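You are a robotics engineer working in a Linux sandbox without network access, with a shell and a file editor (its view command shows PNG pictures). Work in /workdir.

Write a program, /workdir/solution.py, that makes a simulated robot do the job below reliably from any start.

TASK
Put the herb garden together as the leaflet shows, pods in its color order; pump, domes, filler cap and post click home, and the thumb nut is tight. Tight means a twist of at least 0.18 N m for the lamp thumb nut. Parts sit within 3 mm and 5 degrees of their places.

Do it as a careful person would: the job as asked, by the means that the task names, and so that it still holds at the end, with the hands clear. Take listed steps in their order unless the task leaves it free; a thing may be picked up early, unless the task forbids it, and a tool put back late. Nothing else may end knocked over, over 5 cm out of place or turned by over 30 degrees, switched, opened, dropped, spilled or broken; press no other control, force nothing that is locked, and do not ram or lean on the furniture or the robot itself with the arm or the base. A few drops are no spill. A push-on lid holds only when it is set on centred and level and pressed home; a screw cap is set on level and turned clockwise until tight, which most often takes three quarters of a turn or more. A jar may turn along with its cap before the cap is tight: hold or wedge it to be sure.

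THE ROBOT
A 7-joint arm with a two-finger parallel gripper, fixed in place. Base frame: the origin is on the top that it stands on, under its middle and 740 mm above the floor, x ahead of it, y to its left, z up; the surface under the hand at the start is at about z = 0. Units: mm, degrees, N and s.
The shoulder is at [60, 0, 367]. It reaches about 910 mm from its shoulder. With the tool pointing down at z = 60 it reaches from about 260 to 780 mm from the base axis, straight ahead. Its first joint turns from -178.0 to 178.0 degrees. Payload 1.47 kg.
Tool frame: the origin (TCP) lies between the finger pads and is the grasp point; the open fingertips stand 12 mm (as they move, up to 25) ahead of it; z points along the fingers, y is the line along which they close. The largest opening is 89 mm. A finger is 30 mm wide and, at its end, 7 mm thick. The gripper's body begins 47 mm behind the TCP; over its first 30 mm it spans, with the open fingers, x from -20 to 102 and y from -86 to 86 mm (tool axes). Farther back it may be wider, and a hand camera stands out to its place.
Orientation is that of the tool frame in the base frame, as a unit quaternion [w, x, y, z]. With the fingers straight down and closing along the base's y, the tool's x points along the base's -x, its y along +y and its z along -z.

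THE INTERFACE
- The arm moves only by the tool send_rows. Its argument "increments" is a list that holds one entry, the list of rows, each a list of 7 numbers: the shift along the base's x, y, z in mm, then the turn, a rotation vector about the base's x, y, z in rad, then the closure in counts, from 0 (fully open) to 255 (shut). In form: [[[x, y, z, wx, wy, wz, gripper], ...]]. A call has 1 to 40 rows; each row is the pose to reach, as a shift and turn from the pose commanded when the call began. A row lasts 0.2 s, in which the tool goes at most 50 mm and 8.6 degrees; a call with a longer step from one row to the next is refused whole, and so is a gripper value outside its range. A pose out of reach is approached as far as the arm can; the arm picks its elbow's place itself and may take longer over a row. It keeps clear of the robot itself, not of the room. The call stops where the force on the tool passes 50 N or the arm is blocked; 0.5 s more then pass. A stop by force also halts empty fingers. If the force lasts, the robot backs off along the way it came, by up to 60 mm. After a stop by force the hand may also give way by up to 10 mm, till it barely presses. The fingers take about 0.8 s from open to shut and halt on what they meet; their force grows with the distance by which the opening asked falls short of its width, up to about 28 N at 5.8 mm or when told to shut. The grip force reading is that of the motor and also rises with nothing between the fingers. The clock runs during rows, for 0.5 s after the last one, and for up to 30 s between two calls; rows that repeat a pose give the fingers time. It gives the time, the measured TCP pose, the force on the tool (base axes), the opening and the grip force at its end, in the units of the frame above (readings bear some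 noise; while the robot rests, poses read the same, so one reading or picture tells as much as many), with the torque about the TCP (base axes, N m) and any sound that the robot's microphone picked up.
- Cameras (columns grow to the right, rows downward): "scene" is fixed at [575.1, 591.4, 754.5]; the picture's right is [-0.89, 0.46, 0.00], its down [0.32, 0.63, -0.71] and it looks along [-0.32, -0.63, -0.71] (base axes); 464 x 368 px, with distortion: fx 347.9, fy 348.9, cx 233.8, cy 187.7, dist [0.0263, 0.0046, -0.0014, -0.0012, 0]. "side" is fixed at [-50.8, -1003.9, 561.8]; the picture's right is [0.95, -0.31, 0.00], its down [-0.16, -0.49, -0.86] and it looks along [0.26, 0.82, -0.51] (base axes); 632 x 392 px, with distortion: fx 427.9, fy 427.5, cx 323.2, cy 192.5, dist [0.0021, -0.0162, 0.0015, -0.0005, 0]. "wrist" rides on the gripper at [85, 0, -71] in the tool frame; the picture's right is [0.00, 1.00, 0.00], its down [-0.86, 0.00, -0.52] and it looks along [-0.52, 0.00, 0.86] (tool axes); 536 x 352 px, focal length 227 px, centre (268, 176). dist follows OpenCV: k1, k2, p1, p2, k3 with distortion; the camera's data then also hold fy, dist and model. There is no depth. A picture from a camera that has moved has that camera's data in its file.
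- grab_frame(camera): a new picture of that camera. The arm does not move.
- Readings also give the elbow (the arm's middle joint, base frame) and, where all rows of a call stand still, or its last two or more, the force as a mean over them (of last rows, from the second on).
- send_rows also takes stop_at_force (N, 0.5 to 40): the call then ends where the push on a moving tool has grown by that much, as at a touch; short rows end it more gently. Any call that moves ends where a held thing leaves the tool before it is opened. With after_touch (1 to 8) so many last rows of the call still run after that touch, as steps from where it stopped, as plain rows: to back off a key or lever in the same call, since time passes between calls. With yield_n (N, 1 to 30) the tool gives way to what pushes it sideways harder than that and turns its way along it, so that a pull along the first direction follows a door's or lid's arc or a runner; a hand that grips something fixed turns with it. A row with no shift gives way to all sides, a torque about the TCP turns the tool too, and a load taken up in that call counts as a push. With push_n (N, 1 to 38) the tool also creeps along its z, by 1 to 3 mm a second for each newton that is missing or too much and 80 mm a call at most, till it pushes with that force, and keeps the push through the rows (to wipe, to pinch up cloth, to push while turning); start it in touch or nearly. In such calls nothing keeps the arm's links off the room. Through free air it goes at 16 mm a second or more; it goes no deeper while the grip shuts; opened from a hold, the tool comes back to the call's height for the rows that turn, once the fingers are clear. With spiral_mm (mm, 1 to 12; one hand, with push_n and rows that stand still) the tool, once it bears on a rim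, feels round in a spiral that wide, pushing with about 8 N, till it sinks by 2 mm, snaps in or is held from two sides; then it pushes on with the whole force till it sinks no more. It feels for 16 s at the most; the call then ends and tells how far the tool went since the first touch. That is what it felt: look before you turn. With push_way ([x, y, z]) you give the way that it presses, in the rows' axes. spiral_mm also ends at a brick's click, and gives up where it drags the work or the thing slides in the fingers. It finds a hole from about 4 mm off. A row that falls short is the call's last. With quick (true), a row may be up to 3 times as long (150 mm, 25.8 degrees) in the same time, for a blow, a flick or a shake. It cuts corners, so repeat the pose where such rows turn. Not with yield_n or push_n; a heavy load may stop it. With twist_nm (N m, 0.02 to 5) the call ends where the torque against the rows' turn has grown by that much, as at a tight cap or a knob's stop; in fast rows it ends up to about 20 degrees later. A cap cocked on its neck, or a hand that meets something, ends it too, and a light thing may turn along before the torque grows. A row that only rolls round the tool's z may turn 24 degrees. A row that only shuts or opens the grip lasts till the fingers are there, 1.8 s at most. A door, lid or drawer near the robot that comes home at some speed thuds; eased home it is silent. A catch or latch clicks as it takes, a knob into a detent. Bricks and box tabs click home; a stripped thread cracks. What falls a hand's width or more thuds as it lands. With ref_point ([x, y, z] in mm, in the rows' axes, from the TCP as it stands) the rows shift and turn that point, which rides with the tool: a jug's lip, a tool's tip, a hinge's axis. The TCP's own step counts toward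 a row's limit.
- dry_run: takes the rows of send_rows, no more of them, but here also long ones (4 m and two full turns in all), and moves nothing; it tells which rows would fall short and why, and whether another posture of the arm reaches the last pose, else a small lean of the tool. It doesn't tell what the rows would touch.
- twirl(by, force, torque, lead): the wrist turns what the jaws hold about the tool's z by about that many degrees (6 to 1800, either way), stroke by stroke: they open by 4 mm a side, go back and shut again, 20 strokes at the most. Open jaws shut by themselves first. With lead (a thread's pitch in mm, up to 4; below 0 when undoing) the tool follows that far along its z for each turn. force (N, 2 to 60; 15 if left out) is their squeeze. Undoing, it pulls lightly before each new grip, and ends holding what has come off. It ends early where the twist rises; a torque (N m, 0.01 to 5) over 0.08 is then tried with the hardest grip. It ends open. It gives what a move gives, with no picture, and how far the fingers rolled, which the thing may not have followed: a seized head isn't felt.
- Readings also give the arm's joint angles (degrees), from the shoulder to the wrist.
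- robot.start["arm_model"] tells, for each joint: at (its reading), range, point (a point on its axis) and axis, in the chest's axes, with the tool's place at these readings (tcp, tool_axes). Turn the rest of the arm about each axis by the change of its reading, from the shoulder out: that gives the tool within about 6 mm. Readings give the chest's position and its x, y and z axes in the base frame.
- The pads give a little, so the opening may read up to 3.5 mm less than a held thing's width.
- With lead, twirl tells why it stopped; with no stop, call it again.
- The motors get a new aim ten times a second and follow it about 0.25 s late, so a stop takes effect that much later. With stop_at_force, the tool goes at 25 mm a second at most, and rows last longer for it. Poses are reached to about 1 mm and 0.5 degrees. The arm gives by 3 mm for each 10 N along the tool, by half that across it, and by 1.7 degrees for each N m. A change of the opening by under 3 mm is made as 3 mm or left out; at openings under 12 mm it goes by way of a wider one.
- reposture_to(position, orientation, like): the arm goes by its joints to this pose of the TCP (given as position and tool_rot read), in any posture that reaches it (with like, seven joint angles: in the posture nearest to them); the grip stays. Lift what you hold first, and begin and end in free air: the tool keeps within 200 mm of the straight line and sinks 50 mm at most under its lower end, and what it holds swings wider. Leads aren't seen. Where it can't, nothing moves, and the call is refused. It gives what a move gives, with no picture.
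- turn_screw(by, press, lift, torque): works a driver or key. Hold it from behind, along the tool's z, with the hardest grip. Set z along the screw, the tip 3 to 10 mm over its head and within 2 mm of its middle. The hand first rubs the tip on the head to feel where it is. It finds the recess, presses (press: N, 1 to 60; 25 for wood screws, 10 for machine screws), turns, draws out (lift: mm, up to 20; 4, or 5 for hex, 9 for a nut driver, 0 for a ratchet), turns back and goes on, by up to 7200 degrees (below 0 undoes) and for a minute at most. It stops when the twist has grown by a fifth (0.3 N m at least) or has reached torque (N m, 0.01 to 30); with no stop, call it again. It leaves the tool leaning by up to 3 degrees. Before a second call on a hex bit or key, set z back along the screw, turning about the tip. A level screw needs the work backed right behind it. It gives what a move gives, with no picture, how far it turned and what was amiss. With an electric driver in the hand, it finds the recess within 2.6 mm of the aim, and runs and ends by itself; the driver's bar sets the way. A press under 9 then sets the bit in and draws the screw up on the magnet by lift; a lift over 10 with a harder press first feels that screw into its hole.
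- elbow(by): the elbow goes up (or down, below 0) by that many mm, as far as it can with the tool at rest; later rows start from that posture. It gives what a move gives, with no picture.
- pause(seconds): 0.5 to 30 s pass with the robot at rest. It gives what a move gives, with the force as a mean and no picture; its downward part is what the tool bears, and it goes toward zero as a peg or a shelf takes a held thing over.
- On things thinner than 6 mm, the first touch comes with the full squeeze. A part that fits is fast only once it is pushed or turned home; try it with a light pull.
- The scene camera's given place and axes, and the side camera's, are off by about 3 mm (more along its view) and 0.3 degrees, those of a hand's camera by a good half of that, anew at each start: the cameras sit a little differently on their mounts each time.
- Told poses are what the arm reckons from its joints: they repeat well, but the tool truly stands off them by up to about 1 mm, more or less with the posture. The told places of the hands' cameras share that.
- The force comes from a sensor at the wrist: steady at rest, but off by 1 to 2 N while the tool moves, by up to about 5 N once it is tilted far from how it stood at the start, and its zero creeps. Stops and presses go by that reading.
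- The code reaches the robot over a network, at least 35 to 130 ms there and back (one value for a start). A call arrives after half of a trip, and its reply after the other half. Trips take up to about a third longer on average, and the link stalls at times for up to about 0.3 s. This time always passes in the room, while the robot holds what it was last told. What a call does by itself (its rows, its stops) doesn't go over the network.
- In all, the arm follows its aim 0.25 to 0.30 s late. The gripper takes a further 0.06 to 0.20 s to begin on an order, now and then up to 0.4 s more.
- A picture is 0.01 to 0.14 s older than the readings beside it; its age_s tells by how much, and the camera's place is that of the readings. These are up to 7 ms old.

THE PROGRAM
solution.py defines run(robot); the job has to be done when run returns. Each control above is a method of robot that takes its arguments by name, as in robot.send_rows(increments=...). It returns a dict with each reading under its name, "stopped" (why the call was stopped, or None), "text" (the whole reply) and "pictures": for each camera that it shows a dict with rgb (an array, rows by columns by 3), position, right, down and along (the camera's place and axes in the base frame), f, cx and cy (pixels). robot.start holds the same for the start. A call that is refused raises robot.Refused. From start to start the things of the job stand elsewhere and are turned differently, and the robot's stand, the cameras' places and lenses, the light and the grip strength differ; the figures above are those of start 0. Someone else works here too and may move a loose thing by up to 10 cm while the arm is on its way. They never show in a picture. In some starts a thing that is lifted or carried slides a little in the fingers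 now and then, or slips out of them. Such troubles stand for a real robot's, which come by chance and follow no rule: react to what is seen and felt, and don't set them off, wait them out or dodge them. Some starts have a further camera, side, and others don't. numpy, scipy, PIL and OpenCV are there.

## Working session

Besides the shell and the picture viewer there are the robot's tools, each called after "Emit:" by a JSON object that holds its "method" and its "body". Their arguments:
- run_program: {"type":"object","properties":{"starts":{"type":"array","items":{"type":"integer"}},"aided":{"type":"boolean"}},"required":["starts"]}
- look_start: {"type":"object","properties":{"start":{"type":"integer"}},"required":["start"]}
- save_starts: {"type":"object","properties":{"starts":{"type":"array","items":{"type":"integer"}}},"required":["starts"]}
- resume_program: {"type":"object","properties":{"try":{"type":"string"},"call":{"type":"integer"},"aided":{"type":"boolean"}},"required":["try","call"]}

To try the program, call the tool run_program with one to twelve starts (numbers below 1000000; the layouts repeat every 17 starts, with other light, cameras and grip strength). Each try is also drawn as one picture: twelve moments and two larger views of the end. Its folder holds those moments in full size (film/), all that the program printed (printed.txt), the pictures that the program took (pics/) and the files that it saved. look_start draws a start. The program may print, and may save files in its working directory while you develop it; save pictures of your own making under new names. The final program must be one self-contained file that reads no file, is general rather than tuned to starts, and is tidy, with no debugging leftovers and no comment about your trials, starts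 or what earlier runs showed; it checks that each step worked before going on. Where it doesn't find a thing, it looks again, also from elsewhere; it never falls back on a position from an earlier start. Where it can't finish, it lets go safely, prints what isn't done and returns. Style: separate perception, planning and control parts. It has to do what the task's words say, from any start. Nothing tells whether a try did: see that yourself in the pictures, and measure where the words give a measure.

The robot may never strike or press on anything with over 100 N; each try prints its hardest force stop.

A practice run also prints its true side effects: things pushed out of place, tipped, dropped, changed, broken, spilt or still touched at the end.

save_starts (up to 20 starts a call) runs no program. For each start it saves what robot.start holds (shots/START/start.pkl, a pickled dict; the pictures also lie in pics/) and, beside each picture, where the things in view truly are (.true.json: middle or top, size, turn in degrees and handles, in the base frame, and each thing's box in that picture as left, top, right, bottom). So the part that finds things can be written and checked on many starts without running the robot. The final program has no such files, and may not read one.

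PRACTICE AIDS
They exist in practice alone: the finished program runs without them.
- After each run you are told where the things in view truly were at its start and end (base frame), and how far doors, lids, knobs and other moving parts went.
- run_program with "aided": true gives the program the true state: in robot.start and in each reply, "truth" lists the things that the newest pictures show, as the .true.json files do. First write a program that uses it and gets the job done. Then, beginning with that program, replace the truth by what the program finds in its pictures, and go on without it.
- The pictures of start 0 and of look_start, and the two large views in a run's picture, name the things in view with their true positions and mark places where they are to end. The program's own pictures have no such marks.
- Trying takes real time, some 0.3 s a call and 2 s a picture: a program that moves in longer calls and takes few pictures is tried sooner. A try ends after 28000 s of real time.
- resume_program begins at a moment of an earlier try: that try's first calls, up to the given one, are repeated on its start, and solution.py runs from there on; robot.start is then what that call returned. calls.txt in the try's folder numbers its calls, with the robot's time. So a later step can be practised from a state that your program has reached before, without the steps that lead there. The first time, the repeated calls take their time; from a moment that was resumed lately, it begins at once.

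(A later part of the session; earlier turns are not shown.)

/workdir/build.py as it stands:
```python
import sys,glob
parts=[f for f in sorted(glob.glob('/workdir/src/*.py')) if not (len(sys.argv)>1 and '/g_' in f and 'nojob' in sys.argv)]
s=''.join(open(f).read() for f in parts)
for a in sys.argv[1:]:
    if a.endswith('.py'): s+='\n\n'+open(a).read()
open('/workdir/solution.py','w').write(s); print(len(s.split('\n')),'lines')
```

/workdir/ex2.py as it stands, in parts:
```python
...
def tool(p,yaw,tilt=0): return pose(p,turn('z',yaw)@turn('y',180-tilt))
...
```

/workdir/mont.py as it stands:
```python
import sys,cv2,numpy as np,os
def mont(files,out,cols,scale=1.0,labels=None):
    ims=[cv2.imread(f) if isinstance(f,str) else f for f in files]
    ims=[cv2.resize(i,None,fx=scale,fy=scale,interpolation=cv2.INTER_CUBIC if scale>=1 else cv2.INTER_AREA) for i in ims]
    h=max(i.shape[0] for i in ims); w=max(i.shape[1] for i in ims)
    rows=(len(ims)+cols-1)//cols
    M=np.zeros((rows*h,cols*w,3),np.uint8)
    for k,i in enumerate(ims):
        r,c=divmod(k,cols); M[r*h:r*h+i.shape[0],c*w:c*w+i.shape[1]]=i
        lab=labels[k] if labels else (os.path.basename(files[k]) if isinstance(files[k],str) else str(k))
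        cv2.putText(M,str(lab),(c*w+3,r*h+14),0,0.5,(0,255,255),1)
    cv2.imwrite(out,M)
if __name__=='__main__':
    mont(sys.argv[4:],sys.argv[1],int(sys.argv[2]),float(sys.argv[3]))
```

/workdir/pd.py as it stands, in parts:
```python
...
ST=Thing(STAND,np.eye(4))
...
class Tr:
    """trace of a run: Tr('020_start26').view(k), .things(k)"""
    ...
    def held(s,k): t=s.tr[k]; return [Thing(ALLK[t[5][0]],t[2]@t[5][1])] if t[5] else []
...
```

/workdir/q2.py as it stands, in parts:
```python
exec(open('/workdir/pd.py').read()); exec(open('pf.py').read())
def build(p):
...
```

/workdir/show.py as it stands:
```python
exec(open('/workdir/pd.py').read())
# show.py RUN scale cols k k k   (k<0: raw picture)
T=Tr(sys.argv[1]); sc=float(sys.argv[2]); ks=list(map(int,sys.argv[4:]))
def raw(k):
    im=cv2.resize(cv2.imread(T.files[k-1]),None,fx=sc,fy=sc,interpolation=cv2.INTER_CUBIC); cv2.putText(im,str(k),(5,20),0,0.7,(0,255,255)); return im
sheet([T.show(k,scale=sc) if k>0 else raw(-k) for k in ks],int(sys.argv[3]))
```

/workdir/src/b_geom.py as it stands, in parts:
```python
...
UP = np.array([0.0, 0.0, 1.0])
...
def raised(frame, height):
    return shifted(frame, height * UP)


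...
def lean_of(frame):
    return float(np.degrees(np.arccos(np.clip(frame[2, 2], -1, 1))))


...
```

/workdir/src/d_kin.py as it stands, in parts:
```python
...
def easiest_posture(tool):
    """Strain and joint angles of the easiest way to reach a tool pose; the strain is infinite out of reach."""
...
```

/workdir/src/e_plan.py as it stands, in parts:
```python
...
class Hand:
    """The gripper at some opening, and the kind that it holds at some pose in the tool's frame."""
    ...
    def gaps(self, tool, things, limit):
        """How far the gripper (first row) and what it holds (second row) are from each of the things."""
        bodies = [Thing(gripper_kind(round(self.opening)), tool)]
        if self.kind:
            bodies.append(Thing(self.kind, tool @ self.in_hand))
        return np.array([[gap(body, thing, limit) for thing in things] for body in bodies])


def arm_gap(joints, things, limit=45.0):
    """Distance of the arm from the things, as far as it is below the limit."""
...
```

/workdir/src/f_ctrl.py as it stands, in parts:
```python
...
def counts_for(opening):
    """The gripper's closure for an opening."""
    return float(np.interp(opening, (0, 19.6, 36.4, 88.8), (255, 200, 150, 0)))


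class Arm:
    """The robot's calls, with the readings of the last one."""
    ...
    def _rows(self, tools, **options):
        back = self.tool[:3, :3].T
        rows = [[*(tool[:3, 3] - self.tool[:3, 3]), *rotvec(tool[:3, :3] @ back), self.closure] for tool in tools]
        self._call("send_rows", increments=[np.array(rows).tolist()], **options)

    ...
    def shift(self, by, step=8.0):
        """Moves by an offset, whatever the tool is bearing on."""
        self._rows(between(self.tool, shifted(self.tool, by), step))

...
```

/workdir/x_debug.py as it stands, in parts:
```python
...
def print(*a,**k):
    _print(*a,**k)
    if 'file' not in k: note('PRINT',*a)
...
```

Emit:
{"method": "run_program", "body": {"starts": [34,36,37,40,41,43], "aided": true}}

```text
start 34: the program ran to its end; ended at 373 s after 239 calls; force stops 1, the hardest at 82 N; side effects: hg pod0 is still touched; picture: runs/022_start34/film.png
truly, at the start (base frame, mm): herb garden tank middle [250.0, -92.0, 44.0], turned -84.0 degrees; planting deck middle [315.0, 165.0, 18.0], turned 0.0 degrees; grow basket middle [-5.0, -373.0, 29.0], turned -31.0 degrees; basil seed pod middle [396.0, -467.0, 32.0], turned 131.0 degrees; grow basket middle [165.0, -299.0, 29.0], turned -177.0 degrees; chive seed pod middle [558.0, -347.0, 32.0], turned -111.0 degrees; grow basket middle [129.0, -492.0, 29.0], turned -76.0 degrees; dill seed pod middle [62.0, -473.0, 32.0], turned 69.0 degrees; grow basket middle [222.0, -417.0, 29.0], turned 53.0 degrees; thyme seed pod middle [137.0, -605.0, 32.0], turned 112.0 degrees; water gauge middle [397.0, -383.0, 57.0], turned -94.0 degrees; grow lamp middle [438.0, -95.0, 12.0], turned -95.0 degrees; water pump middle [101.0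, -229.0, 20.0], turned -152.0 degrees; grow dome middle [203.0, 290.0, 19.0], turned -69.0 degrees; grow dome middle [314.0, 334.0, 19.0], turned -168.0 degrees; grow dome middle [435.0, 313.0, 19.0], turned 102.0 degrees
truly, at the end (base frame, mm): herb garden tank middle [250.0, -92.0, 44.0], turned -84.0 degrees; planting deck middle [235.0, -93.0, 97.0], turned -84.0 degrees; grow basket middle [254.0, -55.0, 79.0], turned 66.0 degrees; basil seed pod middle [396.0, -466.0, 118.0], turned 131.0 degrees; grow basket middle [268.0, -199.0, 79.0], turned -145.0 degrees; chive seed pod middle [558.0, -347.0, 32.0], turned -111.0 degrees; grow basket middle [261.0, -127.0, 79.0], turned -25.0 degrees; dill seed pod middle [62.0, -473.0, 32.0], turned 69.0 degrees; grow basket middle [246.0, 17.0, 79.0], turned -166.0 degrees; thyme seed pod middle [137.0, -605.0, 32.0], turned 112.0 degrees; water gauge middle [397.0, -383.0, 57.0], turned -94.0 degrees; grow lamp middle [438.0, -95.0, 12.0], turned -95.0 degrees; water pump middle [229.0, -94.0, 31.0], turned -85.0 degrees; grow dome middle [203.0, 290.0, 19.0], turned -69.0 degrees; grow dome middle [314.0, 334.0, 19.0], turned -168.0 degrees; grow dome middle [435.0, 313.0, 19.0], turned 102.0 degrees
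green pod: the part cannot be set down in this grip
green pod: the part cannot be set down in this grip
green pod: the part cannot be set down in this grip
green pod: the part cannot be set down in this grip
green pod: the part cannot be set down in this grip
green pod: the part cannot be set down in this grip
Not done: green pod, purple pod, yellow pod, red pod, dome 1, dome 2, dome 3, dome 4, gauge, filler cap, post, lamp, thumb nut

start 36: the program ran to its end; ended at 1115 s after 617 calls; force stops 0; side effects: none; picture: runs/022_start36/film.png
truly, at the start (base frame, mm): herb garden tank middle [281.0, -306.0, 44.0], turned -82.0 degrees; planting deck middle [311.0, -39.0, 18.0], turned -7.0 degrees; grow basket middle [202.0, -528.0, 29.0], turned -91.0 degrees; basil seed pod middle [180.0, -681.0, 32.0], turned 87.0 degrees; grow basket middle [-2.0, -498.0, 29.0], turned -29.0 degrees; chive seed pod middle [103.0, -359.0, 32.0], turned 18.0 degrees; grow basket middle [113.0, -608.0, 29.0], turned 131.0 degrees; dill seed pod middle [444.0, -657.0, 32.0], turned 105.0 degrees; grow basket middle [215.0, -608.0, 29.0], turned 4.0 degrees; thyme seed pod middle [500.0, -628.0, 32.0], turned -170.0 degrees; water gauge middle [424.0, -583.0, 57.0], turned -97.0 degrees; grow lamp middle [446.0, -310.0, 12.0], turned -90.0 degrees; water pump middle [254.0, -782.0, 20.0], turned 100.0 degrees; grow dome middle [346.0, 228.0, 19.0], turned 1.0 degrees; grow dome middle [222.0, 102.0, 19.0], turned -114.0 degrees; grow dome middle [349.0, 119.0, 19.0], turned -117.0 degrees
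truly, at the end (base frame, mm): herb garden tank middle [282.0, -306.0, 44.0], turned -82.0 degrees; planting deck middle [266.0, -308.0, 97.0], turned -82.0 degrees; grow basket middle [283.0, -270.0, 79.0], turned 22.0 degrees; basil seed pod middle [276.0, -199.0, 86.0], turned 155.0 degrees; grow basket middle [275.0, -199.0, 79.0], turned 129.0 degrees; chive seed pod middle [282.0, -269.0, 86.0], turned 118.0 degrees; grow basket middle [294.0, -342.0, 79.0], turned -161.0 degrees; dill seed pod middle [294.0, -342.0, 86.0], turned -157.0 degrees; grow basket middle [303.0, -413.0, 79.0], turned -36.0 degrees; thyme seed pod middle [303.0, -412.0, 86.0], turned -103.0 degrees; water gauge middle [217.0, -205.0, 81.0], turned -30.0 degrees; grow lamp middle [313.0, -301.0, 232.0], turned -83.0 degrees; water pump middle [261.0, -308.0, 31.0], turned 98.0 degrees; grow dome middle [283.0, -270.0, 114.0], turned -128.0 degrees; grow dome middle [303.0, -413.0, 114.0], turned 179.0 degrees; grow dome middle [294.0, -342.0, 114.0], turned -49.0 degrees
deck: the fingers met something on their way to the part
deck: the fingers met something on their way to the part
deck: the fingers met something on their way to the part
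dome 4: the way out was blocked (None)
The herb garden is put together.

start 37: the program ran to its end; ended at 1158 s after 588 calls; force stops 0; side effects: none; picture: runs/022_start37/film.png
truly, at the start (base frame, mm): herb garden tank middle [332.0, 56.0, 44.0], turned -37.0 degrees; planting deck middle [188.0, 275.0, 18.0], turned 45.0 degrees; grow basket middle [581.0, -232.0, 29.0], turned 34.0 degrees; basil seed pod middle [698.0, -325.0, 32.0], turned -178.0 degrees; grow basket middle [696.0, 4.0, 29.0], turned 169.0 degrees; chive seed pod middle [402.0, -298.0, 32.0], turned 78.0 degrees; grow basket middle [261.0, -330.0, 29.0], turned 53.0 degrees; dill seed pod middle [467.0, -267.0, 32.0], turned 151.0 degrees; grow basket middle [753.0, -158.0, 29.0], turned 14.0 degrees; thyme seed pod middle [801.0, -13.0, 32.0], turned 168.0 degrees; water gauge middle [644.0, -64.0, 57.0], turned -42.0 degrees; grow lamp middle [464.0, 167.0, 12.0], turned -45.0 degrees; water pump middle [552.0, -450.0, 20.0], turned -135.0 degrees; grow dome middle [-20.0, 339.0, 19.0], turned 173.0 degrees; grow dome middle [115.0, 505.0, 19.0], turned 85.0 degrees; grow dome middle [65.0, 378.0, 19.0], turned 180.0 degrees
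truly, at the end (base frame, mm): herb garden tank middle [332.0, 56.0, 44.0], turned -37.0 degrees; planting deck middle [323.0, 43.0, 97.0], turned -37.0 degrees; grow basket middle [308.0, 82.0, 79.0], turned 59.0 degrees; basil seed pod middle [252.0, 127.0, 86.0], turned 112.0 degrees; grow basket middle [366.0, 39.0, 79.0], turned -39.0 degrees; chive seed pod middle [307.0, 81.0, 86.0], turned -5.0 degrees; grow basket middle [252.0, 127.0, 79.0], turned 127.0 degrees; dill seed pod middle [365.0, 40.0, 86.0], turned -80.0 degrees; grow basket middle [423.0, -5.0, 79.0], turned -115.0 degrees; thyme seed pod middle [422.0, -5.0, 86.0], turned -96.0 degrees; water gauge middle [216.0, 80.0, 81.0], turned 41.0 degrees; grow lamp middle [351.0, 81.0, 232.0], turned -38.0 degrees; water pump middle [319.0, 39.0, 31.0], turned -37.0 degrees; grow dome middle [308.0, 82.0, 114.0], turned 45.0 degrees; grow dome middle [366.0, 39.0, 114.0], turned -37.0 degrees; grow dome middle [252.0, 127.0, 114.0], turned 96.0 degrees
yellow pod: the part has left the fingers
post: the part stands 31.4 mm above its seat
post: the arm fell short of its way (the held thing left the tool; the commanded pose is now the measured one)
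post: the way out was blocked (None)
post: the way out was blocked (None)
The herb garden is put together.

start 40: the program ran to its end; ended at 854 s after 537 calls; force stops 0; side effects: none; picture: runs/022_start40/film.png
truly, at the start (base frame, mm): herb garden tank middle [263.0, -174.0, 44.0], turned -92.0 degrees; planting deck middle [316.0, 77.0, 18.0], turned 2.0 degrees; grow basket middle [99.0, -266.0, 29.0], turned -121.0 degrees; basil seed pod middle [238.0, -588.0, 32.0], turned -40.0 degrees; grow basket middle [176.0, -498.0, 29.0], turned -116.0 degrees; chive seed pod middle [87.0, -353.0, 32.0], turned 95.0 degrees; grow basket middle [5.0, -627.0, 29.0], turned -113.0 degrees; dill seed pod middle [121.0, -585.0, 32.0], turned -60.0 degrees; grow basket middle [425.0, -586.0, 29.0], turned 104.0 degrees; thyme seed pod middle [237.0, -688.0, 32.0], turned 86.0 degrees; water gauge middle [410.0, -476.0, 57.0], turned -99.0 degrees; grow lamp middle [433.0, -182.0, 12.0], turned -88.0 degrees; water pump middle [174.0, -407.0, 20.0], turned 171.0 degrees; grow dome middle [174.0, 204.0, 19.0], turned -78.0 degrees; grow dome middle [349.0, 248.0, 19.0], turned 77.0 degrees; grow dome middle [527.0, 105.0, 19.0], turned 46.0 degrees
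truly, at the end (base frame, mm): herb garden tank middle [264.0, -173.0, 44.0], turned -92.0 degrees; planting deck middle [247.0, -173.0, 97.0], turned -92.0 degrees; grow basket middle [270.0, -137.0, 79.0], turned -76.0 degrees; basil seed pod middle [274.0, -65.0, 86.0], turned 92.0 degrees; grow basket middle [274.0, -65.0, 79.0], turned -32.0 degrees; chive seed pod middle [271.0, -137.0, 86.0], turned -174.0 degrees; grow basket middle [268.0, -209.0, 79.0], turned -25.0 degrees; dill seed pod middle [269.0, -210.0, 86.0], turned 178.0 degrees; grow basket middle [265.0, -280.0, 79.0], turned 74.0 degrees; thyme seed pod middle [266.0, -280.0, 86.0], turned 165.0 degrees; water gauge middle [217.0, -64.0, 81.0], turned 10.0 degrees; grow lamp middle [433.0, -182.0, 12.0], turned -88.0 degrees; water pump middle [243.0, -172.0, 31.0], turned 88.0 degrees; grow dome middle [265.0, -280.0, 114.0], turned 146.0 degrees; grow dome middle [274.0, -65.0, 114.0], turned 30.0 degrees; grow dome middle [270.0, -137.0, 114.0], turned -69.0 degrees
basket 1: the jaws shut to 0 mm instead of 40 mm
post: the arm fell short of its way (the held thing left the tool; the commanded pose is now the measured one)
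post: the way out was blocked (None)
post: the way out was blocked (None)
post: the way out was blocked (None)
post: the way out was blocked (None)
post: the way out was blocked (None)
Not done: post, lamp, thumb nut

start 41: the program ran to its end; ended at 739 s after 498 calls; force stops 0; side effects: none; picture: runs/022_start41/film.png
truly, at the start (base frame, mm): herb garden tank middle [287.0, -93.0, 44.0], turned -88.0 degrees; planting deck middle [240.0, 169.0, 18.0], turned -3.0 degrees; grow basket middle [247.0, -313.0, 29.0], turned -91.0 degrees; basil seed pod middle [144.0, -401.0, 32.0], turned 59.0 degrees; grow basket middle [208.0, -634.0, 29.0], turned 100.0 degrees; chive seed pod middle [481.0, -461.0, 32.0], turned -76.0 degrees; grow basket middle [117.0, -187.0, 29.0], turned -46.0 degrees; dill seed pod middle [381.0, -624.0, 32.0], turned 76.0 degrees; grow basket middle [412.0, -517.0, 29.0], turned -113.0 degrees; thyme seed pod middle [127.0, -282.0, 32.0], turned -117.0 degrees; water gauge middle [423.0, -380.0, 57.0], turned -79.0 degrees; grow lamp middle [446.0, -121.0, 12.0], turned -92.0 degrees; water pump middle [50.0, -409.0, 20.0], turned -119.0 degrees; grow dome middle [158.0, 322.0, 19.0], turned 104.0 degrees; grow dome middle [237.0, 354.0, 19.0], turned 74.0 degrees; grow dome middle [514.0, 243.0, 19.0], turned -127.0 degrees
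truly, at the end (base frame, mm): herb garden tank middle [287.0, -94.0, 44.0], turned -88.0 degrees; planting deck middle [271.0, -95.0, 97.0], turned -88.0 degrees; grow basket middle [290.0, 13.0, 79.0], turned -43.0 degrees; basil seed pod middle [290.0, 13.0, 86.0], turned 124.0 degrees; grow basket middle [295.0, -129.0, 79.0], turned -120.0 degrees; chive seed pod middle [294.0, -57.0, 86.0], turned -75.0 degrees; grow basket middle [298.0, -202.0, 79.0], turned -28.0 degrees; dill seed pod middle [294.0, -128.0, 86.0], turned -129.0 degrees; grow basket middle [293.0, -57.0, 79.0], turned -171.0 degrees; thyme seed pod middle [297.0, -201.0, 86.0], turned -130.0 degrees; water gauge middle [423.0, -380.0, 57.0], turned -79.0 degrees; grow lamp middle [446.0, -121.0, 12.0], turned -92.0 degrees; water pump middle [266.0, -95.0, 31.0], turned -88.0 degrees; grow dome middle [239.0, 268.0, 19.0], turned 22.0 degrees; grow dome middle [290.0, 13.0, 114.0], turned 17.0 degrees; grow dome middle [299.0, -130.0, 119.0], turned -107.0 degrees
dome 3: the part has left the fingers
dome 3: the way out was blocked (None)
dome 3: the part did not click
dome 3: the part did not click
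dome 3: the part did not click
dome 3: the part did not click
Not done: dome 3, dome 4, gauge, filler cap, post, lamp, thumb nut

start 43: the program crashed; ended at 898 s after 536 calls; force stops 0; side effects: none; picture: runs/022_start43/film.png
truly, at the start (base frame, mm): herb garden tank middle [48.0, -289.0, 44.0], turned 4.0 degrees; planting deck middle [302.0, -2.0, 18.0], turned -5.0 degrees; grow basket middle [5.0, -504.0, 29.0], turned -121.0 degrees; basil seed pod middle [170.0, -444.0, 32.0], turned -77.0 degrees; grow basket middle [126.0, -785.0, 29.0], turned 33.0 degrees; chive seed pod middle [396.0, -613.0, 32.0], turned 77.0 degrees; grow basket middle [318.0, -284.0, 29.0], turned -124.0 degrees; dill seed pod middle [276.0, -379.0, 32.0], turned 143.0 degrees; grow basket middle [148.0, -510.0, 29.0], turned -84.0 degrees; thyme seed pod middle [459.0, -621.0, 32.0], turned -5.0 degrees; water gauge middle [428.0, -517.0, 57.0], turned -96.0 degrees; grow lamp middle [442.0, -269.0, 12.0], turned -92.0 degrees; water pump middle [18.0, -620.0, 20.0], turned -67.0 degrees; grow dome middle [471.0, 167.0, 19.0], turned 56.0 degrees; grow dome middle [311.0, -179.0, 19.0], turned -29.0 degrees; grow dome middle [385.0, 121.0, 19.0], turned 93.0 degrees
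truly, at the end (base frame, mm): herb garden tank middle [47.0, -289.0, 44.0], turned 4.0 degrees; planting deck middle [48.0, -305.0, 97.0], turned 4.0 degrees; grow basket middle [-61.0, -291.0, 79.0], turned -177.0 degrees; basil seed pod middle [-61.0, -290.0, 86.0], turned 115.0 degrees; grow basket middle [155.0, -276.0, 79.0], turned 150.0 degrees; chive seed pod middle [12.0, -284.0, 86.0], turned -56.0 degrees; grow basket middle [82.0, -281.0, 79.0], turned 147.0 degrees; dill seed pod middle [82.0, -282.0, 86.0], turned -167.0 degrees; grow basket middle [11.0, -285.0, 79.0], turned -68.0 degrees; thyme seed pod middle [155.0, -276.0, 86.0], turned 172.0 degrees; water gauge middle [-57.0, -346.0, 81.0], turned -97.0 degrees; grow lamp middle [45.0, -257.0, 231.0], turned 4.0 degrees; water pump middle [49.0, -310.0, 31.0], turned 4.0 degrees; grow dome middle [-61.0, -291.0, 114.0], turned 149.0 degrees; grow dome middle [155.0, -276.0, 114.0], turned 19.0 degrees; grow dome middle [82.0, -281.0, 114.0], turned 57.0 degrees
Traceback (most recent call last):
  File "solution.py", line 2173, in run
    job.fit(step)
    ~~~~~~~^^^^^^
  File "solution.py", line 2157, in fit
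    self.press(step)
    ~~~~~~~~~~^^^^^^
  File "solution.py", line 2192, in g
    r=f(*a,**k)
  File "solution.py", line 2119, in press
    arm, stop = self.arm, plan_press(self.scene, step)
                          ~~~~~~~~~~^^^^^^^^^^^^^^^^^^
  File "solution.py", line 1690, in plan_press
    opening, height = CROWNS[step.kind]
                      ~~~~~~^^^^^^^^^^^
KeyError: <<run_path>.Kind object at 0x7fae8e3dd710>
```

```bash
cd /workdir && tail -22 runs/022_start34/log.txt | cut -c1-170 | head -17; echo; grep -n -E "plan post" -A40 runs/022_start37/log.txt | cut -d- -f2- | cut -c13-190 | head -70
```

```text
[ 324  438] plan basket 4 ('0.7 tilt 12 at', [165.0, -298.0], '')
[ 327  441]   swing off [ 7.  0. -7. -0.  0. -0. -0.]
[ 327  441]   sight pic 39 basket m0.71 s0.63 n135 d [0.6 0.2] 0.0
[ 332  444]   feel True off [-0.2  0.3 -0.4] z72.0 F[ 0. -0.  0.] T[3. 4. 1.] w56.0 
[ 335  450]   grasp z72.9 F[ 0. -0.  0.] T[4. 8. 1.] w38.8 
[ 341  458]   slide [-0.4  0.4 -1.3] [ 0.6  0.7 -0. ] s0.37 n87
[ 341  459]   garden pic 41 True s0.53 n324 tank [-0.6 -0.2] 0.0 base [-0.7 -0.3]
[ 344  462]   feel True off [ 0.4 -0.3 -0.4] z171.3 F[ 0. -0.  0.] T[3. 5. 0.] w38.5 
[ 350  477]   feel False off [-1.7  0.7  1.3] z123.0 F[-2.  0. -1.] T[ 3. 14.  1.] w38.5 : the force on the
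[ 353  481]   garden pic 42 True s0.47 n421 tank [ 0.6 -0.1] 0.2 base [ 0.6 -0.1]
[ 353  481]   sight pic 42 basket m-0.30 s0.46 n96 d [ 0.8 -0.6] 0.0
[ 353  485] plan green pod ('1.5 tilt 22 at', [396.0, -466.0], '')
[ 363  491]   sight pic 43 green pod m0.78 s0.63 n90 d [1.3 0.7] 0.0
[ 368  494]   feel True off [ 0.3 -0.4 -0.2] z82.5 F[ 1. -0.  0.] T[ 5. 11.  5.] w48.0 
[ 371  496]   grasp z82.2 F[ 1. -1.  0.] T[8. 8. 4.] w29.5 
[ 373  499] PRINT green pod: the part cannot be set down in this grip
[ 373  499] PRINT green pod: the part cannot be set down in this grip


  sight pic 91 post m0.51 s0.65 n70 d [ 0.4 -0.3] -0.1
  feel True off [-0.1 -0.1 -0.2] z210.8 F[ 1. -0. -1.] T[ 6.  9. -1.] w36.0 
  grasp z210.4 F[ 0. -0. -1.] T[ 4.  4. -1.] w20.1 
  slide [12.6 -8.8 -3.5] [-2.9 -4.2  0. ] s0.53 n42
  garden pic 93 True s0.54 n294 tank [-0.4  0.3] 0.2 base [-0.4  0.3]
  feel True off [-0.2 -0.1 -0.3] z297.1 F[ 1. -0. -2.] T[ 5. 10. -1.] w20.1 
  feel False off [ 0.7  0.6 35.3] z256.0 F[ 0. -1. -0.] T[ 6. 14. -1.] w20.1 : the force on the
  push 20 {'spiral_mm': 5} moved [-4.7  0.6 -0.9] z255.1 F[ 1. -1.  6.] T[ -8. -18.   1.] w20.1 
PRINT post: the part stands 31.4 mm above its seat
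  slide [0.6 1.8 1.4] [ 1.2 -0.6 -0. ] s0.67 n41
  garden pic 94 True s0.54 n357 tank [-0.9  0.3] 0.3 base [-0.9  0.3]
  feel True off [ 0.  -0.1 -0.1] z291.8 F[ 0. -0. -2.] T[ 5.  7. -1.] w20.1 
  feel False off [0.2 0.7 5.4] z220.6 F[ 0. -0.  0.] T[ 7.  8. -1.] w20.1 : the force on the
  push 20 {} moved [ 1.7  0.3 -0.1] z220.5 F[-4. -2. 17.] T[-2. 51. -4.] w20.1 
  garden pic 95 True s0.51 n409 tank [-0.1 -0.1] 0.1 base [-0.1 -0.1]
  sight pic 95 post m-0.04 s0.53 n77 d [-0.3 -0.3] -0.0
 press post
   reply None the held thing left the tool; the commanded pose is now the measured one w 0.0
PRINT post: the arm fell short of its way (the held thing left the tool; the commanded pose is now the measured one)
 press post
  feel False off [ 0.7 -0.7  5. ] z279.6 F[ 0. -0. -0.] T[ 3.  3. -1.] w0.0 : the force on the
  push 24 {} moved [ 5.   2.1 -0.6] z279.0 F[-0. -1. 20.] T[5. 5. 5.] w0.0 
  push 38 {} moved [1.1 0.5 0. ] z279.0 F[-6. -3. 37.] T[ 0. 26.  2.] w0.0 
PRINT post: the way out was blocked (None)
 press post
  feel False off [0.8 0.4 5. ] z279.6 F[ 0.  0. -0.] T[ 0.  5. -1.] w0.0 : the force on the
  push 24 {} moved [ 5.1  1.5 -0.5] z279.1 F[ 0. -0. 20.] T[ 2. 18. -2.] w0.0 
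   reply snap None w 0.0
  push 38 {} moved [-0.8  0.5 -0.8] z278.3 F[-8. -1. 37.] T[-3. 42. -9.] w0.0 
PRINT post: the way out was blocked (None)
plan lamp ('0.6 tilt 0 at', [464.0, 166.0], '')
  sight pic 96 lamp m1.16 s0.71 n44 d [-0.3  0.1] -0.5
  feel True off [-0.2 -0.7  0.7] z29.3 F[ 1.  0. -1.] T[ 1. 10. -1.] w48.5 
  grasp z28.4 F[ 1.  0. -1.] T[-1. -1. -3.] w32.0 
  swing off [ 10.   0. -10.  -0.  -0.   0.  -0.]
  slide [0. 0. 0.] [0. 0. 0.] s0.74 n24
  garden pic 98 True s0.46 n148 tank [1.4 1.4] -0.3 base [1.  1.5]
  feel True off [ 0.3  0.1 -0.1] z286.3 F[ 1. -0. -2.] T[11.  3.  0.] w32.0 
  feel False off [0.  0.3 3.7] z248.1 F[ 0. -0. -3.] T[ 9.  3. -1.] w32.0 : the force on the
  garden pic 99 True s0.48 n164 tank [ 0.2 -0.6] -0.1 base [ 0.2 -0.6]
```

```bash
cd /workdir && f(){ echo "== $1"; grep -E "$2" -A$3 runs/022_start$1/log.txt | cut -c13-${4:-150} | grep -v -E "feel True|swing off|grasp" | sed 's/ : the force on the//'; }; f 36 "plan gauge" 70 | head -48; f 43 "plan thumb" 14 420 | tail -6
```

```text
== 36
plan gauge ('0.9 tilt 12 at', [423.0, -583.0], '')
  sight pic 79 gauge m0.69 s0.52 n74 d [-0.6 -0.3] 0.0
  slide [-1.1  1.3  0.5] [0.9 0.7 0. ] s0.86 n17
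  garden pic 81 True s0.71 n114 tank [ 0.3 -0.4] 0.2 base [ 0.1 -0.2]
  feel False off [ 0.4 -0.8  3.2] z129.3 F[ 1. -0.  1.] T[-1. 10.  2.] w14.8
  garden pic 82 True s0.59 n174 tank [-0.1 -0.3] 0.2 base [-0.1 -0.3]
  sight pic 82 gauge m-0.30 s0.49 n54 d [ 0.  -0.1] 0.0
plan filler cap ('0.0 tilt 0 at', [77.0, -686.0], '')
  sight pic 83 filler cap m0.96 s0.75 n88 d [ 0.1 -0.3] 0.0
  slide [0. 0. 0.] [0. 0. 0.] s0.84 n54
  garden pic 85 True s0.58 n141 tank [-1.4  0.5] -0.5 base [-1.4  0.5]
  feel False off [ 0.2 -0.5  4.4] z120.4 F[1. 0. 1.] T[-2.  9. -1.] w31.7
  push 20 {} moved [ 0.  -0.8 -0.2] z120.2 F[-2.  6. 18.] T[14. 17.  0.] w31.7 
  garden pic 86 True s0.49 n196 tank [-0.2 -0.7] 0.0 base [-0.2 -0.7]
  sight pic 86 filler cap m0.94 s0.63 n72 d [-0.4 -0.5] 0.0
 press filler cap
  feel False off [ 0.5 -0.5  4.2] z133.1 F[ 0. -0.  1.] T[ 5.  5. -1.] w0.0
   reply snap None w 0.0
  push 24 {} moved [ 0.9 -0.5 -1.5] z131.6 F[-2.  7. 22.] T[19. 22.  2.] w0.0 
  garden pic 87 True s0.53 n301 tank [0.5 0. ] 0.2 base [0.5 0. ]
  sight pic 87 filler cap m0.94 s0.65 n60 d [0.3 0.4] 0.0
plan post ('0.0 tilt 0 at', [432.0, -519.0], '')
  sight pic 88 post m0.12 s0.57 n78 d [-0.4 -0.2] -1.7
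  slide [0. 0. 0.] [0. 0. 0.] s0.63 n54
  garden pic 90 True s0.65 n248 tank [0.  0.6] 0.1 base [0.  0.6]
  feel False off [ 0.1 -0.6  4.7] z221.9 F[1. 0. 1.] T[-6. 11. -1.] w20.0
   reply snap None w 20.0
  push 20 {} moved [ 0.7 -0.5 -1.5] z220.4 F[-3.  5. 17.] T[18. 22. -9.] w20.0 
  garden pic 91 True s0.66 n297 tank [ 0.5 -0.1] -0.0 base [ 0.5 -0.1]
  sight pic 91 post m0.36 s0.75 n74 d [-0.2  0.1] -0.6
plan lamp ('1.3 tilt 0 at', [446.0, -310.0], '')
  sight pic 92 lamp m1.18 s0.88 n44 d [0.5 0.3] -0.1
  slide [0. 0. 0.] [0. 0. 0.] s0.72 n29
  garden pic 94 True s0.56 n147 tank [-0.4  0.3] 0.1 base [-0.4  0.5]
  feel False off [-0.3 -0.6  4.2] z257.3 F[ 1.  0. -1.] T[-3.  2.  0.] w32.0
  garden pic 95 True s0.65 n170 tank [-0.1 -0.3] -0.1 base [-0.1 -0.3]
  sight pic 95 lamp m0.88 s0.80 n40 d [-0.3 -0. ] -0.0
plan thumb nut ('2.7 tilt 32 at', [403.0, -737.0], 'stage')
  sight pic 96 thumb nut m1.00 s0.59 n75 d [ 0.5 -0.1] 0.0
  slide [0. 0. 0.] [0. 0. 0.] s0.56 n51
  feel False off [0.  0.4 5.4] z30.2 F[0. 0. 2.] T[-2. 10. -4.] w30.1
plan thumb nut ('0.0 tilt 0 at', [110.0, -546.0], '')
  sight pic 99 thumb nut m0.91 s0.64 n88 d [-0.3  0.8] 0.0
  slide [0. 0. 0.] [0. 0. 0.] s0.71 n47
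  garden pic 101 True s0.60 n155 tank [ 0.2 -0. ] -0.0 base [-0.2 -0. ]
  feel False off [ 0.7 -0.  11.4] z280.1 F[1. 0. 1.] T[-1.  7. -1.] w29.2
  push 4 {} moved [-0.1 -0.1  0. ] z280.1 F[2. 1. 4.] T[ 3. 10. -1.] w29.2 
  twirl z278.6 F[-0. -0.  1.] T[ 4. -6.  2.] w45.1  time: 880.2 | position: [43.0, -223.5, 278.6] | tool_rot: [0.0, 0.914, 0.406, 0.002] | force: [-0.5, -0.3, 0.5] | mean force: [-0.48, -0.43, 0.57] | torque: [0.04, -0.06, 0.02] | gripper_width: 45.1 | finger_force: 0.1 | joint angles: [-150.1, -73.4, 45.0, 161.0, 42.9, 87.4, 175.3] | elbow: [312.9, 101.8, 486.0] | chest position: [-0.0, 0.0, 367.1] | che
   reply None the wrist has no room to roll w 29.7
  twirl z278.7 F[-1. -0.  1.] T[ 5. -7.  3.] w29.7  room to roll time: 882.6 | position: [42.9, -223.4, 278.7] | tool_rot: [0.0, 0.914, 0.406, 0.002] | force: [-0.8, -0.1, 0.7] | mean force: [-0.71, -0.11, 0.76] | torque: [0.05, -0.07, 0.03] | gripper_width: 29.7 | finger_force: 28.0 | joint angles: [-150.1, -73.4, 45.0, 161.1, 42.9, 87.4, 175.3] | elbow: [312.9, 101.8, 486.0] | chest position: [-0.0, 0.0
   reply None the wrist has no room to roll w 29.7
  twirl z278.7 F[-1. -0.  1.] T[ 2. -6.  3.] w29.7  room to roll time: 884.7 | position: [42.9, -223.4, 278.7] | tool_rot: [0.0, 0.914, 0.406, 0.002] | force: [-0.8, 0.1, 0.6] | mean force: [-0.72, -0.1, 0.76] | torque: [0.02, -0.06, 0.03] | gripper_width: 29.7 | finger_force: 27.7 | joint angles: [-150.1, -73.4, 45.0, 161.1, 42.9, 87.4, 175.3] | elbow: [312.9, 101.8, 486.0] | chest position: [-0.0, 0.0, 
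   reply None the wrist has no room to roll w 29.7
```

```bash
cd /workdir && grep -B3 -A3 -E "force on the tool (passed|rose|was|is)|82" runs/022_start34/calls.txt | head -12 | cut -c1-200; grep -B4 -A3 "reply" runs/022_start34/log.txt | cut -c1-170 | head -30; echo; grep -E "plan deck" -A12 runs/022_start36/log.txt | cut -c1-150 | head -24; sed -n '100,103p' runs/022_start34/calls.txt | cut -c1-300
```

```text
79 141.2 s send_rows
80 143.4 s send_rows
81 144.2 s send_rows
82 145.4 s send_rows
83 146.9 s send_rows
84 147.0 s grab_frame
85 148.5 s send_rows
--
100 178.8 s send_rows
101 178.9 s grab_frame
102 181.1 s send_rows
103 182.2 s reposture_to
[ 147  244]   garden pic 21 True s0.55 n153 tank [-0.4  0.3] 0.0 base [-0.4  0.3]
[ 147  244]   sight pic 21 pump m0.65 s0.65 n52 d [0.3 0.1] -0.7
[ 147  244]  press pump
[ 157  252]   swing off [  75.    8. -100.    4.  -69.  -16.   44.]
[ 160  254]    reply snap stopped in row 8: the force on the tool passed its limit at 82 N (the readings are from after the stop); the commanded pose is now the measured 
[ 161  255]   feel False off [ 0.5 -1.3  3.5] z68.8 F[1. 1. 4.] T[ 3. -7.  0.] w10.0 : the force on the
[ 164  258]   garden pic 22 True s0.56 n125 tank [-0.4  0.1] -0.1 base [-0.4  0.1]
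[ 164  258]   sight pic 22 pump m0.70 s0.55 n52 d [ 0.1 -0.4] -0.6

[ 136  220] plan deck ('1.2 tilt 0 at', [310.0, -39.0], '')
[ 147  227]   swing off [ 16.   6. -20.   2. -19.  -5.  14.]
[ 147  228]   sight pic 21 deck m1.22 s0.76 n148 d [ 0.4 -0.2] 0.0
[ 150  229]    reply None stopped in row 5: the arm was blocked (arm near the robot's body); the commanded pose is now the measured one w 28.1
[ 150  230]    reply None stopped in row 2: the arm was blocked (arm near the robot's body); the commanded pose is now the measured one w 28.1
[ 150  230]   feel False off [-0.4 -0.3 53.5] z96.9 F[0. 0. 0.] T[ 0.  0. -1.] w28.1 : the arm was bloc
[ 150  230] PRINT deck: the fingers met something on their way to the part
[ 150  230] plan deck ('1.2 tilt 0 at', [310.0, -39.0], '')
[ 153  232]   swing off [ 16.   7. -21.   2. -18.  -6.  12.]
[ 153  232]   sight pic 22 deck m1.23 s0.77 n149 d [-0.2  0.1] 0.0
[ 156  234]    reply None stopped in row 5: the arm was blocked (arm near the robot's body); the commanded pose is now the measured one w 28.1
[ 156  235]    reply None stopped in row 2: the arm was blocked (arm near the robot's body); the commanded pose is now the measured one w 28.1
[ 156  235]   feel False off [ 0.3 -0.1 54.9] z98.3 F[0. 0. 0.] T[-4.  0. -2.] w28.1 : the arm was bloc
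[ 156  235] PRINT deck: the fingers met something on their way to the part
[ 156  236] plan deck ('1.2 tilt 0 at', [310.0, -39.0], '')
[ 159  237]   swing off [ 16.   7. -20.   2. -18.  -6.  13.]
[ 159  238]   sight pic 23 deck m1.22 s0.75 n149 d [0.1 0.1] -0.0
[ 162  239]    reply None stopped in row 5: the arm was blocked (arm near the robot's body); the commanded pose is now the measured one w 28.1
[ 162  240]    reply None stopped in row 2: the arm was blocked (arm near the robot's body); the commanded pose is now the measured one w 28.1
[ 162  240]   feel False off [ 0.1 -1.3 51.6] z95.0 F[0. 0. 0.] T[-1.  0. -1.] w28.1 : the arm was bloc
[ 162  240] PRINT deck: the fingers met something on their way to the part
[ 167  243] plan deck ('1.2 tilt 0 at', [310.0, -39.0], '')
[ 172  247]   swing off [ 16.   7. -21.   2. -18.  -5.  12.]
[ 172  247]   sight pic 24 deck m1.21 s0.76 n148 d [-0.1 -0.1] -0.1
100 178.8 s send_rows
101 178.9 s grab_frame
102 181.1 s send_rows
103 182.2 s reposture_to
```

```bash
cd /workdir && for s in 34 36 37 40 41 43; do echo "== $s"; sed -n '/plan pump/,/plan deck/p' runs/022_start$s/log.txt | cut -c13-130 | grep -E "plan pump|feel False|push|reply|press" | sed 's/ : the force on the//'; done; grep -h -B1 -E "snap" runs/022_*/log.txt | grep -c .; grep -h -E "twirl" runs/022_start{36,37,43}/log.txt | cut -c1-90 | head -8; grep -h "reply" runs/022_start{36,37}/log.txt | tail -4 | cut -c1-150
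```

```text
== 34
plan pump ('0.9 tilt 12 at', [100.0, -228.0], 'stage')
  feel False off [0.  0.5 5.4] z41.5 F[ 0. -0.  0.] T[3. 1. 1.] w36.0
plan pump ('2.4 tilt 12 at', [-14.0, 397.0], '')
  feel False off [1.1 0.1 3.5] z51.4 F[0. 0. 1.] T[-3. -2.  0.] w52.0
  push 20 {} moved [ 0.4 -0.6 -0.5] z50.9 F[-0.  1. 19.] T[-1. 24.  0.] w52.0 
 press pump
   reply snap stopped in row 8: the force on the tool passed its limit at 82 N (the readings are from after the stop);
  feel False off [ 0.5 -1.3  3.5] z68.8 F[1. 1. 4.] T[ 3. -7.  0.] w10.0
== 36
plan pump ('2.5 tilt 32 at', [254.0, -782.0], 'stage')
  feel False off [-0.   1.   3.2] z37.7 F[ 1. -0.  0.] T[ 8.  3. -2.] w36.0
plan pump ('1.3 tilt 0 at', [-14.0, -372.0], '')
  feel False off [ 0.2 -0.2  4.7] z52.2 F[ 0. -0. -0.] T[ 2.  3. -3.] w52.0
   reply snap None w 52.0
  push 20 {} moved [ 0.   0.2 -2. ] z50.2 F[-3.  5. 18.] T[ 1. 20. -2.] w52.0 
== 37
plan pump ('1.0 tilt 0 at', [550.0, -449.0], '')
   reply snap stopped in row 6: the force on the tool changed by as much as was asked; the commanded pose now lies on 
  feel False off [0.1 0.4 4. ] z50.9 F[-0.  0.  1.] T[ 0. 11.  0.] w52.0
== 40
plan pump ('1.5 tilt 0 at', [174.0, -407.0], '')
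   reply snap stopped in row 6: the force on the tool changed by as much as was asked; the commanded pose now lies on 
== 41
plan pump ('1.9 tilt 0 at', [51.0, -409.0], '')
  feel False off [-0.3  0.4  4.5] z54.9 F[0. 0. 2.] T[ 2. -2.  0.] w52.1
   reply snap None w 52.1
  push 20 {} moved [ 0.2  0.3 -1.9] z53.0 F[-2.  1. 16.] T[21. -6. -8.] w52.1 
== 43
plan pump ('1.1 tilt 0 at', [17.0, -620.0], '')
  feel False off [0.1 0.4 4.7] z50.2 F[-0. -0.  1.] T[-1.  1.  0.] w52.1
   reply snap None w 52.1
  push 20 {} moved [-0.3  0.4 -1.3] z48.9 F[ 0.  6. 18.] T[10.  4.  6.] w52.1 
95
[1016 1426]   twirl z277.3 F[1. 0. 0.] T[-8. 12. -2.] w44.5  time: 1016.4 | position: [346
[1077 1551]   twirl z275.0 F[1. 0. 1.] T[-2. 11. -1.] w44.5  time: 1077.4 | position: [345
[1113 1632]   twirl z273.6 F[1. 0. 1.] T[-5. 13. -2.] w43.9  wrist rose to the time: 1112.
[1059 1669]   twirl z279.0 F[ 1. -0. -1.] T[ 6. 13. -1.] w44.4  time: 1059.2 | position: [
[1120 1778]   twirl z276.6 F[ 1.  0. -1.] T[-3.  9. -1.] w44.4  time: 1120.3 | position: [
[1155 1861]   twirl z275.9 F[ 1.  0. -1.] T[ 3. 15. -1.] w44.4  wrist rose to the time: 11
[ 880 1268]   twirl z278.6 F[-0. -0.  1.] T[ 4. -6.  2.] w45.1  time: 880.2 | position: [4
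[ 883 1275]   twirl z278.7 F[-1. -0.  1.] T[ 5. -7.  3.] w29.7  room to roll time: 882.6 |
[ 815 1206]    reply snap None w 0.0
[ 895 1374]    reply None the held thing left the tool; the commanded pose is now the measured one w 0.0
[ 920 1439]    reply snap None w 0.0
[1155 1861]    reply None the twist at the wrist rose to the torque asked for w 44.4
```

```bash
cd /workdir && python3 show.py 022_start34 1 2 20 21 22 -22
```

```text
(no output)
```

View /workdir/v/s.png

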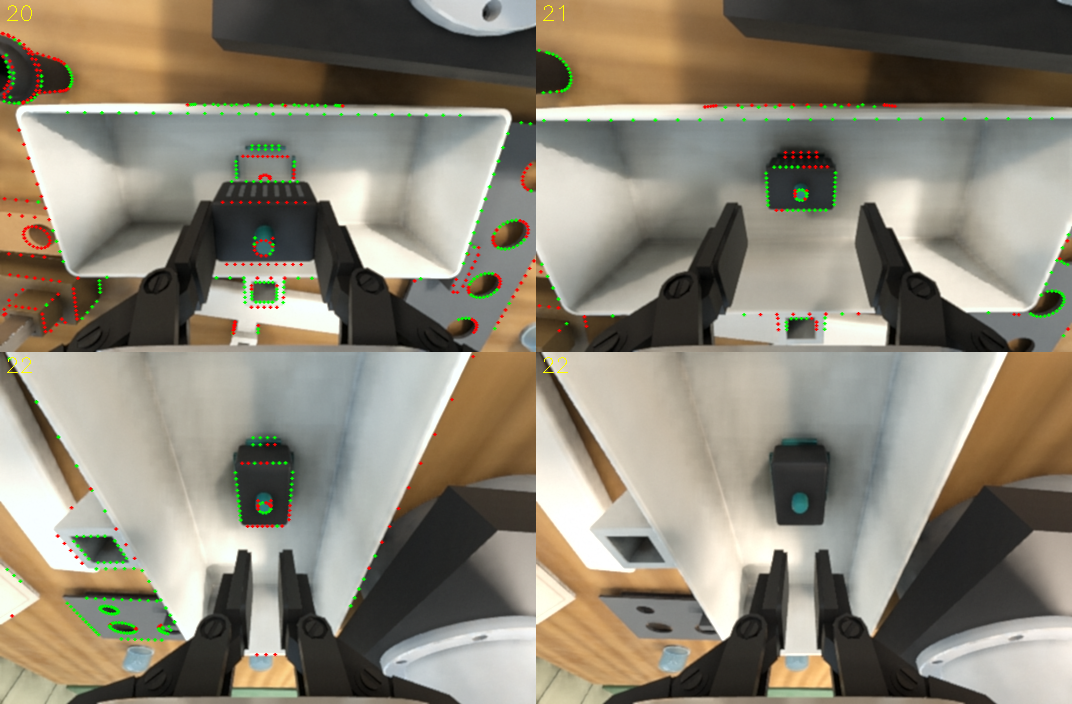

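```bash
cd /workdir && sed -n '84,93p' runs/022_start34/calls.txt; cat > x_e1.py <<'E'
def run(robot):
    arm=Arm(robot); arm.closure=counts_for(14)
    np.set_printoptions(precision=1,suppress=True)
    print(arm.tool[:3,3],arm.joints,arm.opening,180-lean_of(arm.tool))
    arm.shift(-(arm.tool[2,3]-84)*UP,4)
    for k in range(22):
        arm._rows([raised(arm.tool,-1.2)]*3)
        print(k,arm.tool[:3,3],arm.force,arm.torque*100,arm.opening,arm.sounds,arm.stopped)
        if arm.sounds or arm.stopped: break
    arm.shift(40*UP)
E
python3 build.py x_e1.py
```

```text
84 147.0 s grab_frame
85 148.5 s send_rows
86 156.8 s send_rows
87 158.0 s send_rows
88 160.2 s send_rows
89 161.2 s send_rows
90 162.5 s send_rows
91 164.2 s send_rows
92 164.2 s grab_frame
93 168.0 s send_rows
2190 lines
```

Emit:
{"method": "resume_program", "body": {"try": "022_start34", "call": 87}}

```text
start 34: the program ran to its end; ended at 177 s after 15 calls; force stops 0; side effects: none; picture: runs/023_start34/film.png
truly, at the start (base frame, mm): herb garden tank middle [250.0, -92.0, 44.0], turned -84.0 degrees; planting deck middle [315.0, 165.0, 18.0], turned 0.0 degrees; grow basket middle [-5.0, -373.0, 29.0], turned -31.0 degrees; basil seed pod middle [396.0, -467.0, 32.0], turned 131.0 degrees; grow basket middle [165.0, -299.0, 29.0], turned -177.0 degrees; chive seed pod middle [558.0, -347.0, 32.0], turned -111.0 degrees; grow basket middle [129.0, -492.0, 29.0], turned -76.0 degrees; dill seed pod middle [62.0, -473.0, 32.0], turned 69.0 degrees; grow basket middle [222.0, -417.0, 29.0], turned 53.0 degrees; thyme seed pod middle [137.0, -605.0, 32.0], turned 112.0 degrees; water gauge middle [397.0, -383.0, 57.0], turned -94.0 degrees; grow lamp middle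 [438.0, -95.0, 12.0], turned -95.0 degrees; water pump middle [101.0, -229.0, 20.0], turned -152.0 degrees; grow dome middle [203.0, 290.0, 19.0], turned -69.0 degrees; grow dome middle [314.0, 334.0, 19.0], turned -168.0 degrees; grow dome middle [435.0, 313.0, 19.0], turned 102.0 degrees
truly, at the end (base frame, mm): herb garden tank middle [250.0, -92.0, 44.0], turned -84.0 degrees; planting deck middle [315.0, 165.0, 18.0], turned 0.0 degrees; grow basket middle [-5.0, -373.0, 29.0], turned -31.0 degrees; basil seed pod middle [396.0, -467.0, 32.0], turned 131.0 degrees; grow basket middle [165.0, -299.0, 29.0], turned -177.0 degrees; chive seed pod middle [558.0, -347.0, 32.0], turned -111.0 degrees; grow basket middle [129.0, -492.0, 29.0], turned -76.0 degrees; dill seed pod middle [62.0, -473.0, 32.0], turned 69.0 degrees; grow basket middle [222.0, -417.0, 29.0], turned 53.0 degrees; thyme seed pod middle [137.0, -605.0, 32.0], turned 112.0 degrees; water gauge middle [397.0, -383.0, 57.0], turned -94.0 degrees; grow lamp middle [438.0, -95.0, 12.0], turned -95.0 degrees; water pump middle [229.0, -94.0, 31.0], turned -85.0 degrees; grow dome middle [203.0, 290.0, 19.0], turned -69.0 degrees; grow dome middle [314.0, 334.0, 19.0], turned -168.0 degrees; grow dome middle [435.0, 313.0, 19.0], turned 102.0 degrees
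[228.4 -85.2  88.1] [  6.6 -11.6 -46.8 178.2   0.4  18.4  44.9] 14.0 12.105084559864338
0 [228.  -85.1  82.9] [0.1 0.  0.1] [0. 0. 0.] 14.0 [] None
1 [228.1 -85.1  82. ] [0.2 0.  0.1] [-1.  3.  0.] 14.0 [] None
2 [227.7 -84.7  80.2] [0.2 0.1 0.1] [0. 1. 0.] 14.0 [] None
3 [227.7 -84.9  79.4] [0.2 0.1 0.1] [-1.  2.  0.] 14.0 [] None
4 [227.9 -85.   78.2] [0.  0.1 0. ] [0. 0. 0.] 14.0 [] None
5 [227.9 -84.9  77. ] [0.  0.1 0.1] [ 1.  1. -1.] 14.0 [] None
6 [228.  -84.9  76.2] [-0.1 -0.   0.2] [1. 0. 0.] 14.0 [] None
7 [227.9 -84.9  74. ] [ 0.  -0.1  0.2] [ 0.  1. -1.] 14.0 [] None
8 [228.2 -85.1  73. ] [-0.1  0.1  0.1] [-1. -1. -1.] 14.0 [] None
9 [228.  -85.2  71.7] [-0.1  0.1  0. ] [ 0. -2. -2.] 14.0 [] None
10 [228.  -85.1  70.9] [-0.   0.1  0.2] [-2.  1.  0.] 14.0 [] None
11 [227.7 -85.2  70.3] [-0.6  0.6  3. ] [-3.  1.  0.] 14.0 [] None
12 [229.3 -85.3  68.9] [-3.8  1.1 18.6] [-9. -4.  1.] 13.5 ['snap'] None
```

```bash
cd /workdir && cat > q3.py <<'E'
exec(open('/workdir/pd.py').read())
T=Tr('022_start36'); t=T.tr[21][2]; print(t[:3,3],t[:3,0],easiest_posture(t)); t2=raised(t,-12); print(Hand(28).gaps(t2,[ST],100),arm_gap(easiest_posture(t2)[1],[ST],100), easiest_posture(raised(t,-65)))
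print(T.tr[21][8][:2])
# in-hand truth errors
for r in (34,36,37,40,41,43):
    T=Tr(f'022_start{r}'); out=[]
    for k,t in T.tr.items():
        if t[5] and t[8] and (k-1 not in T.tr or T.tr[k-1][5] or True):
            h=T.held(k)[0]; c=min(t[8],key=lambda x:np.linalg.norm(np.array(x.get('centre',x.get('top',[0,0,0])))-h.middle)); d=np.array(c['centre'])-h.middle
            if np.linalg.norm(d)<30: out.append('%d%s%s'%(k,h.kind.name[-4:],np.round(d@t[2][:3,:3],0).astype(int).tolist()))
    print(r,' '.join(out).replace(', ',','))
E
python3 q3.py
```

```text
[305.6 -73.4 109. ] [-0.99  0.13  0.01] (np.float64(0.902157781616238), array([-79.01, -18.66,  76.46, 168.43,  48.54,  24.21, 138.  ]))
[[76.86]] 77.079081482889 (np.float64(0.8786046584519047), array([ 41.51,  22.96, -38.69, 160.1 ,  81.58,  14.11, 111.  ]))
[{'name': 'herb garden tank', 'centre': [281.0, -306.0, 44.0], 'size': [310.0, 162.0, 88.0], 'yaw': -82.0, 'tilt': 0, 'foot_top_z': [0.0, 88.0]}, {'name': 'planting deck', 'centre': [311.0, -39.0, 18.0], 'size': [310.0, 130.0, 35.0], 'yaw': -7.0, 'tilt': 0, 'foot_top_z': [0.0, 35.0]}]
34 17pump[3,0,2] 20pump[1,0,0] 25deck[1,0,0] 29sket[2,0,0] 33sket[2,0,-1] 37sket[1,0,0] 41sket[3,0,-2]
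36 16pump[1,0,0] 19pump[-1,0,0] 26deck[-2,1,-1] 30sket[1,0,0] 34sket[0,0,0] 38sket[0,0,0] 42sket[0,0,0] 46 pod[0,0,0] 50 pod[-1,0,0] 54 pod[0,0,-1] 58 pod[1,-1,-1] 67dome[0,1,0] 72dome[1,0,0] 77dome[2,0,0] 81auge[-2,0,-1] 94lamp[0,0,-1]
37 20pump[0,0,0] 24deck[-1,0,0] 28sket[0,0,0] 32sket[-1,0,1] 36sket[0,-1,0] 40sket[0,0,0] 44 pod[-1,0,-6] 48 pod[-1,0,0] 56 pod[1,1,0] 60 pod[1,0,0] 64dome[0,-1,0] 69dome[0,0,-1] 74dome[-2,-1,0] 84auge[-1,0,1] 98lamp[0,-1,0]
40 17pump[-1,0,0] 21deck[0,0,0] 29sket[0,0,0] 33sket[0,-1,0] 37sket[1,0,0] 41sket[-1,0,0] 45 pod[1,0,0] 49 pod[0,1,-1] 53 pod[0,1,0] 57 pod[1,0,0] 61dome[0,0,0] 66dome[1,0,0] 76dome[0,0,0] 81auge[-1,0,1]
41 18pump[-1,-1,0] 22deck[-1,0,0] 26sket[-1,0,0] 30sket[-1,-1,0] 34sket[1,0,0] 38sket[0,0,1] 42 pod[-1,0,0] 46 pod[-1,0,0] 50 pod[0,0,0] 54 pod[0,1,0] 58dome[0,-1,0] 101dome[2,-1,0]
43 17pump[-1,0,0] 21deck[0,-1,0] 25sket[0,1,0] 29sket[0,0,0] 33sket[-1,-1,0] 37sket[-1,0,0] 41 pod[0,0,-1] 45 pod[0,0,0] 49 pod[0,0,0] 53 pod[0,0,1] 57dome[0,0,0] 66dome[0,0,-1] 71dome[1,0,0] 76auge[-2,-1,2] 89lamp[0,0,0]
```

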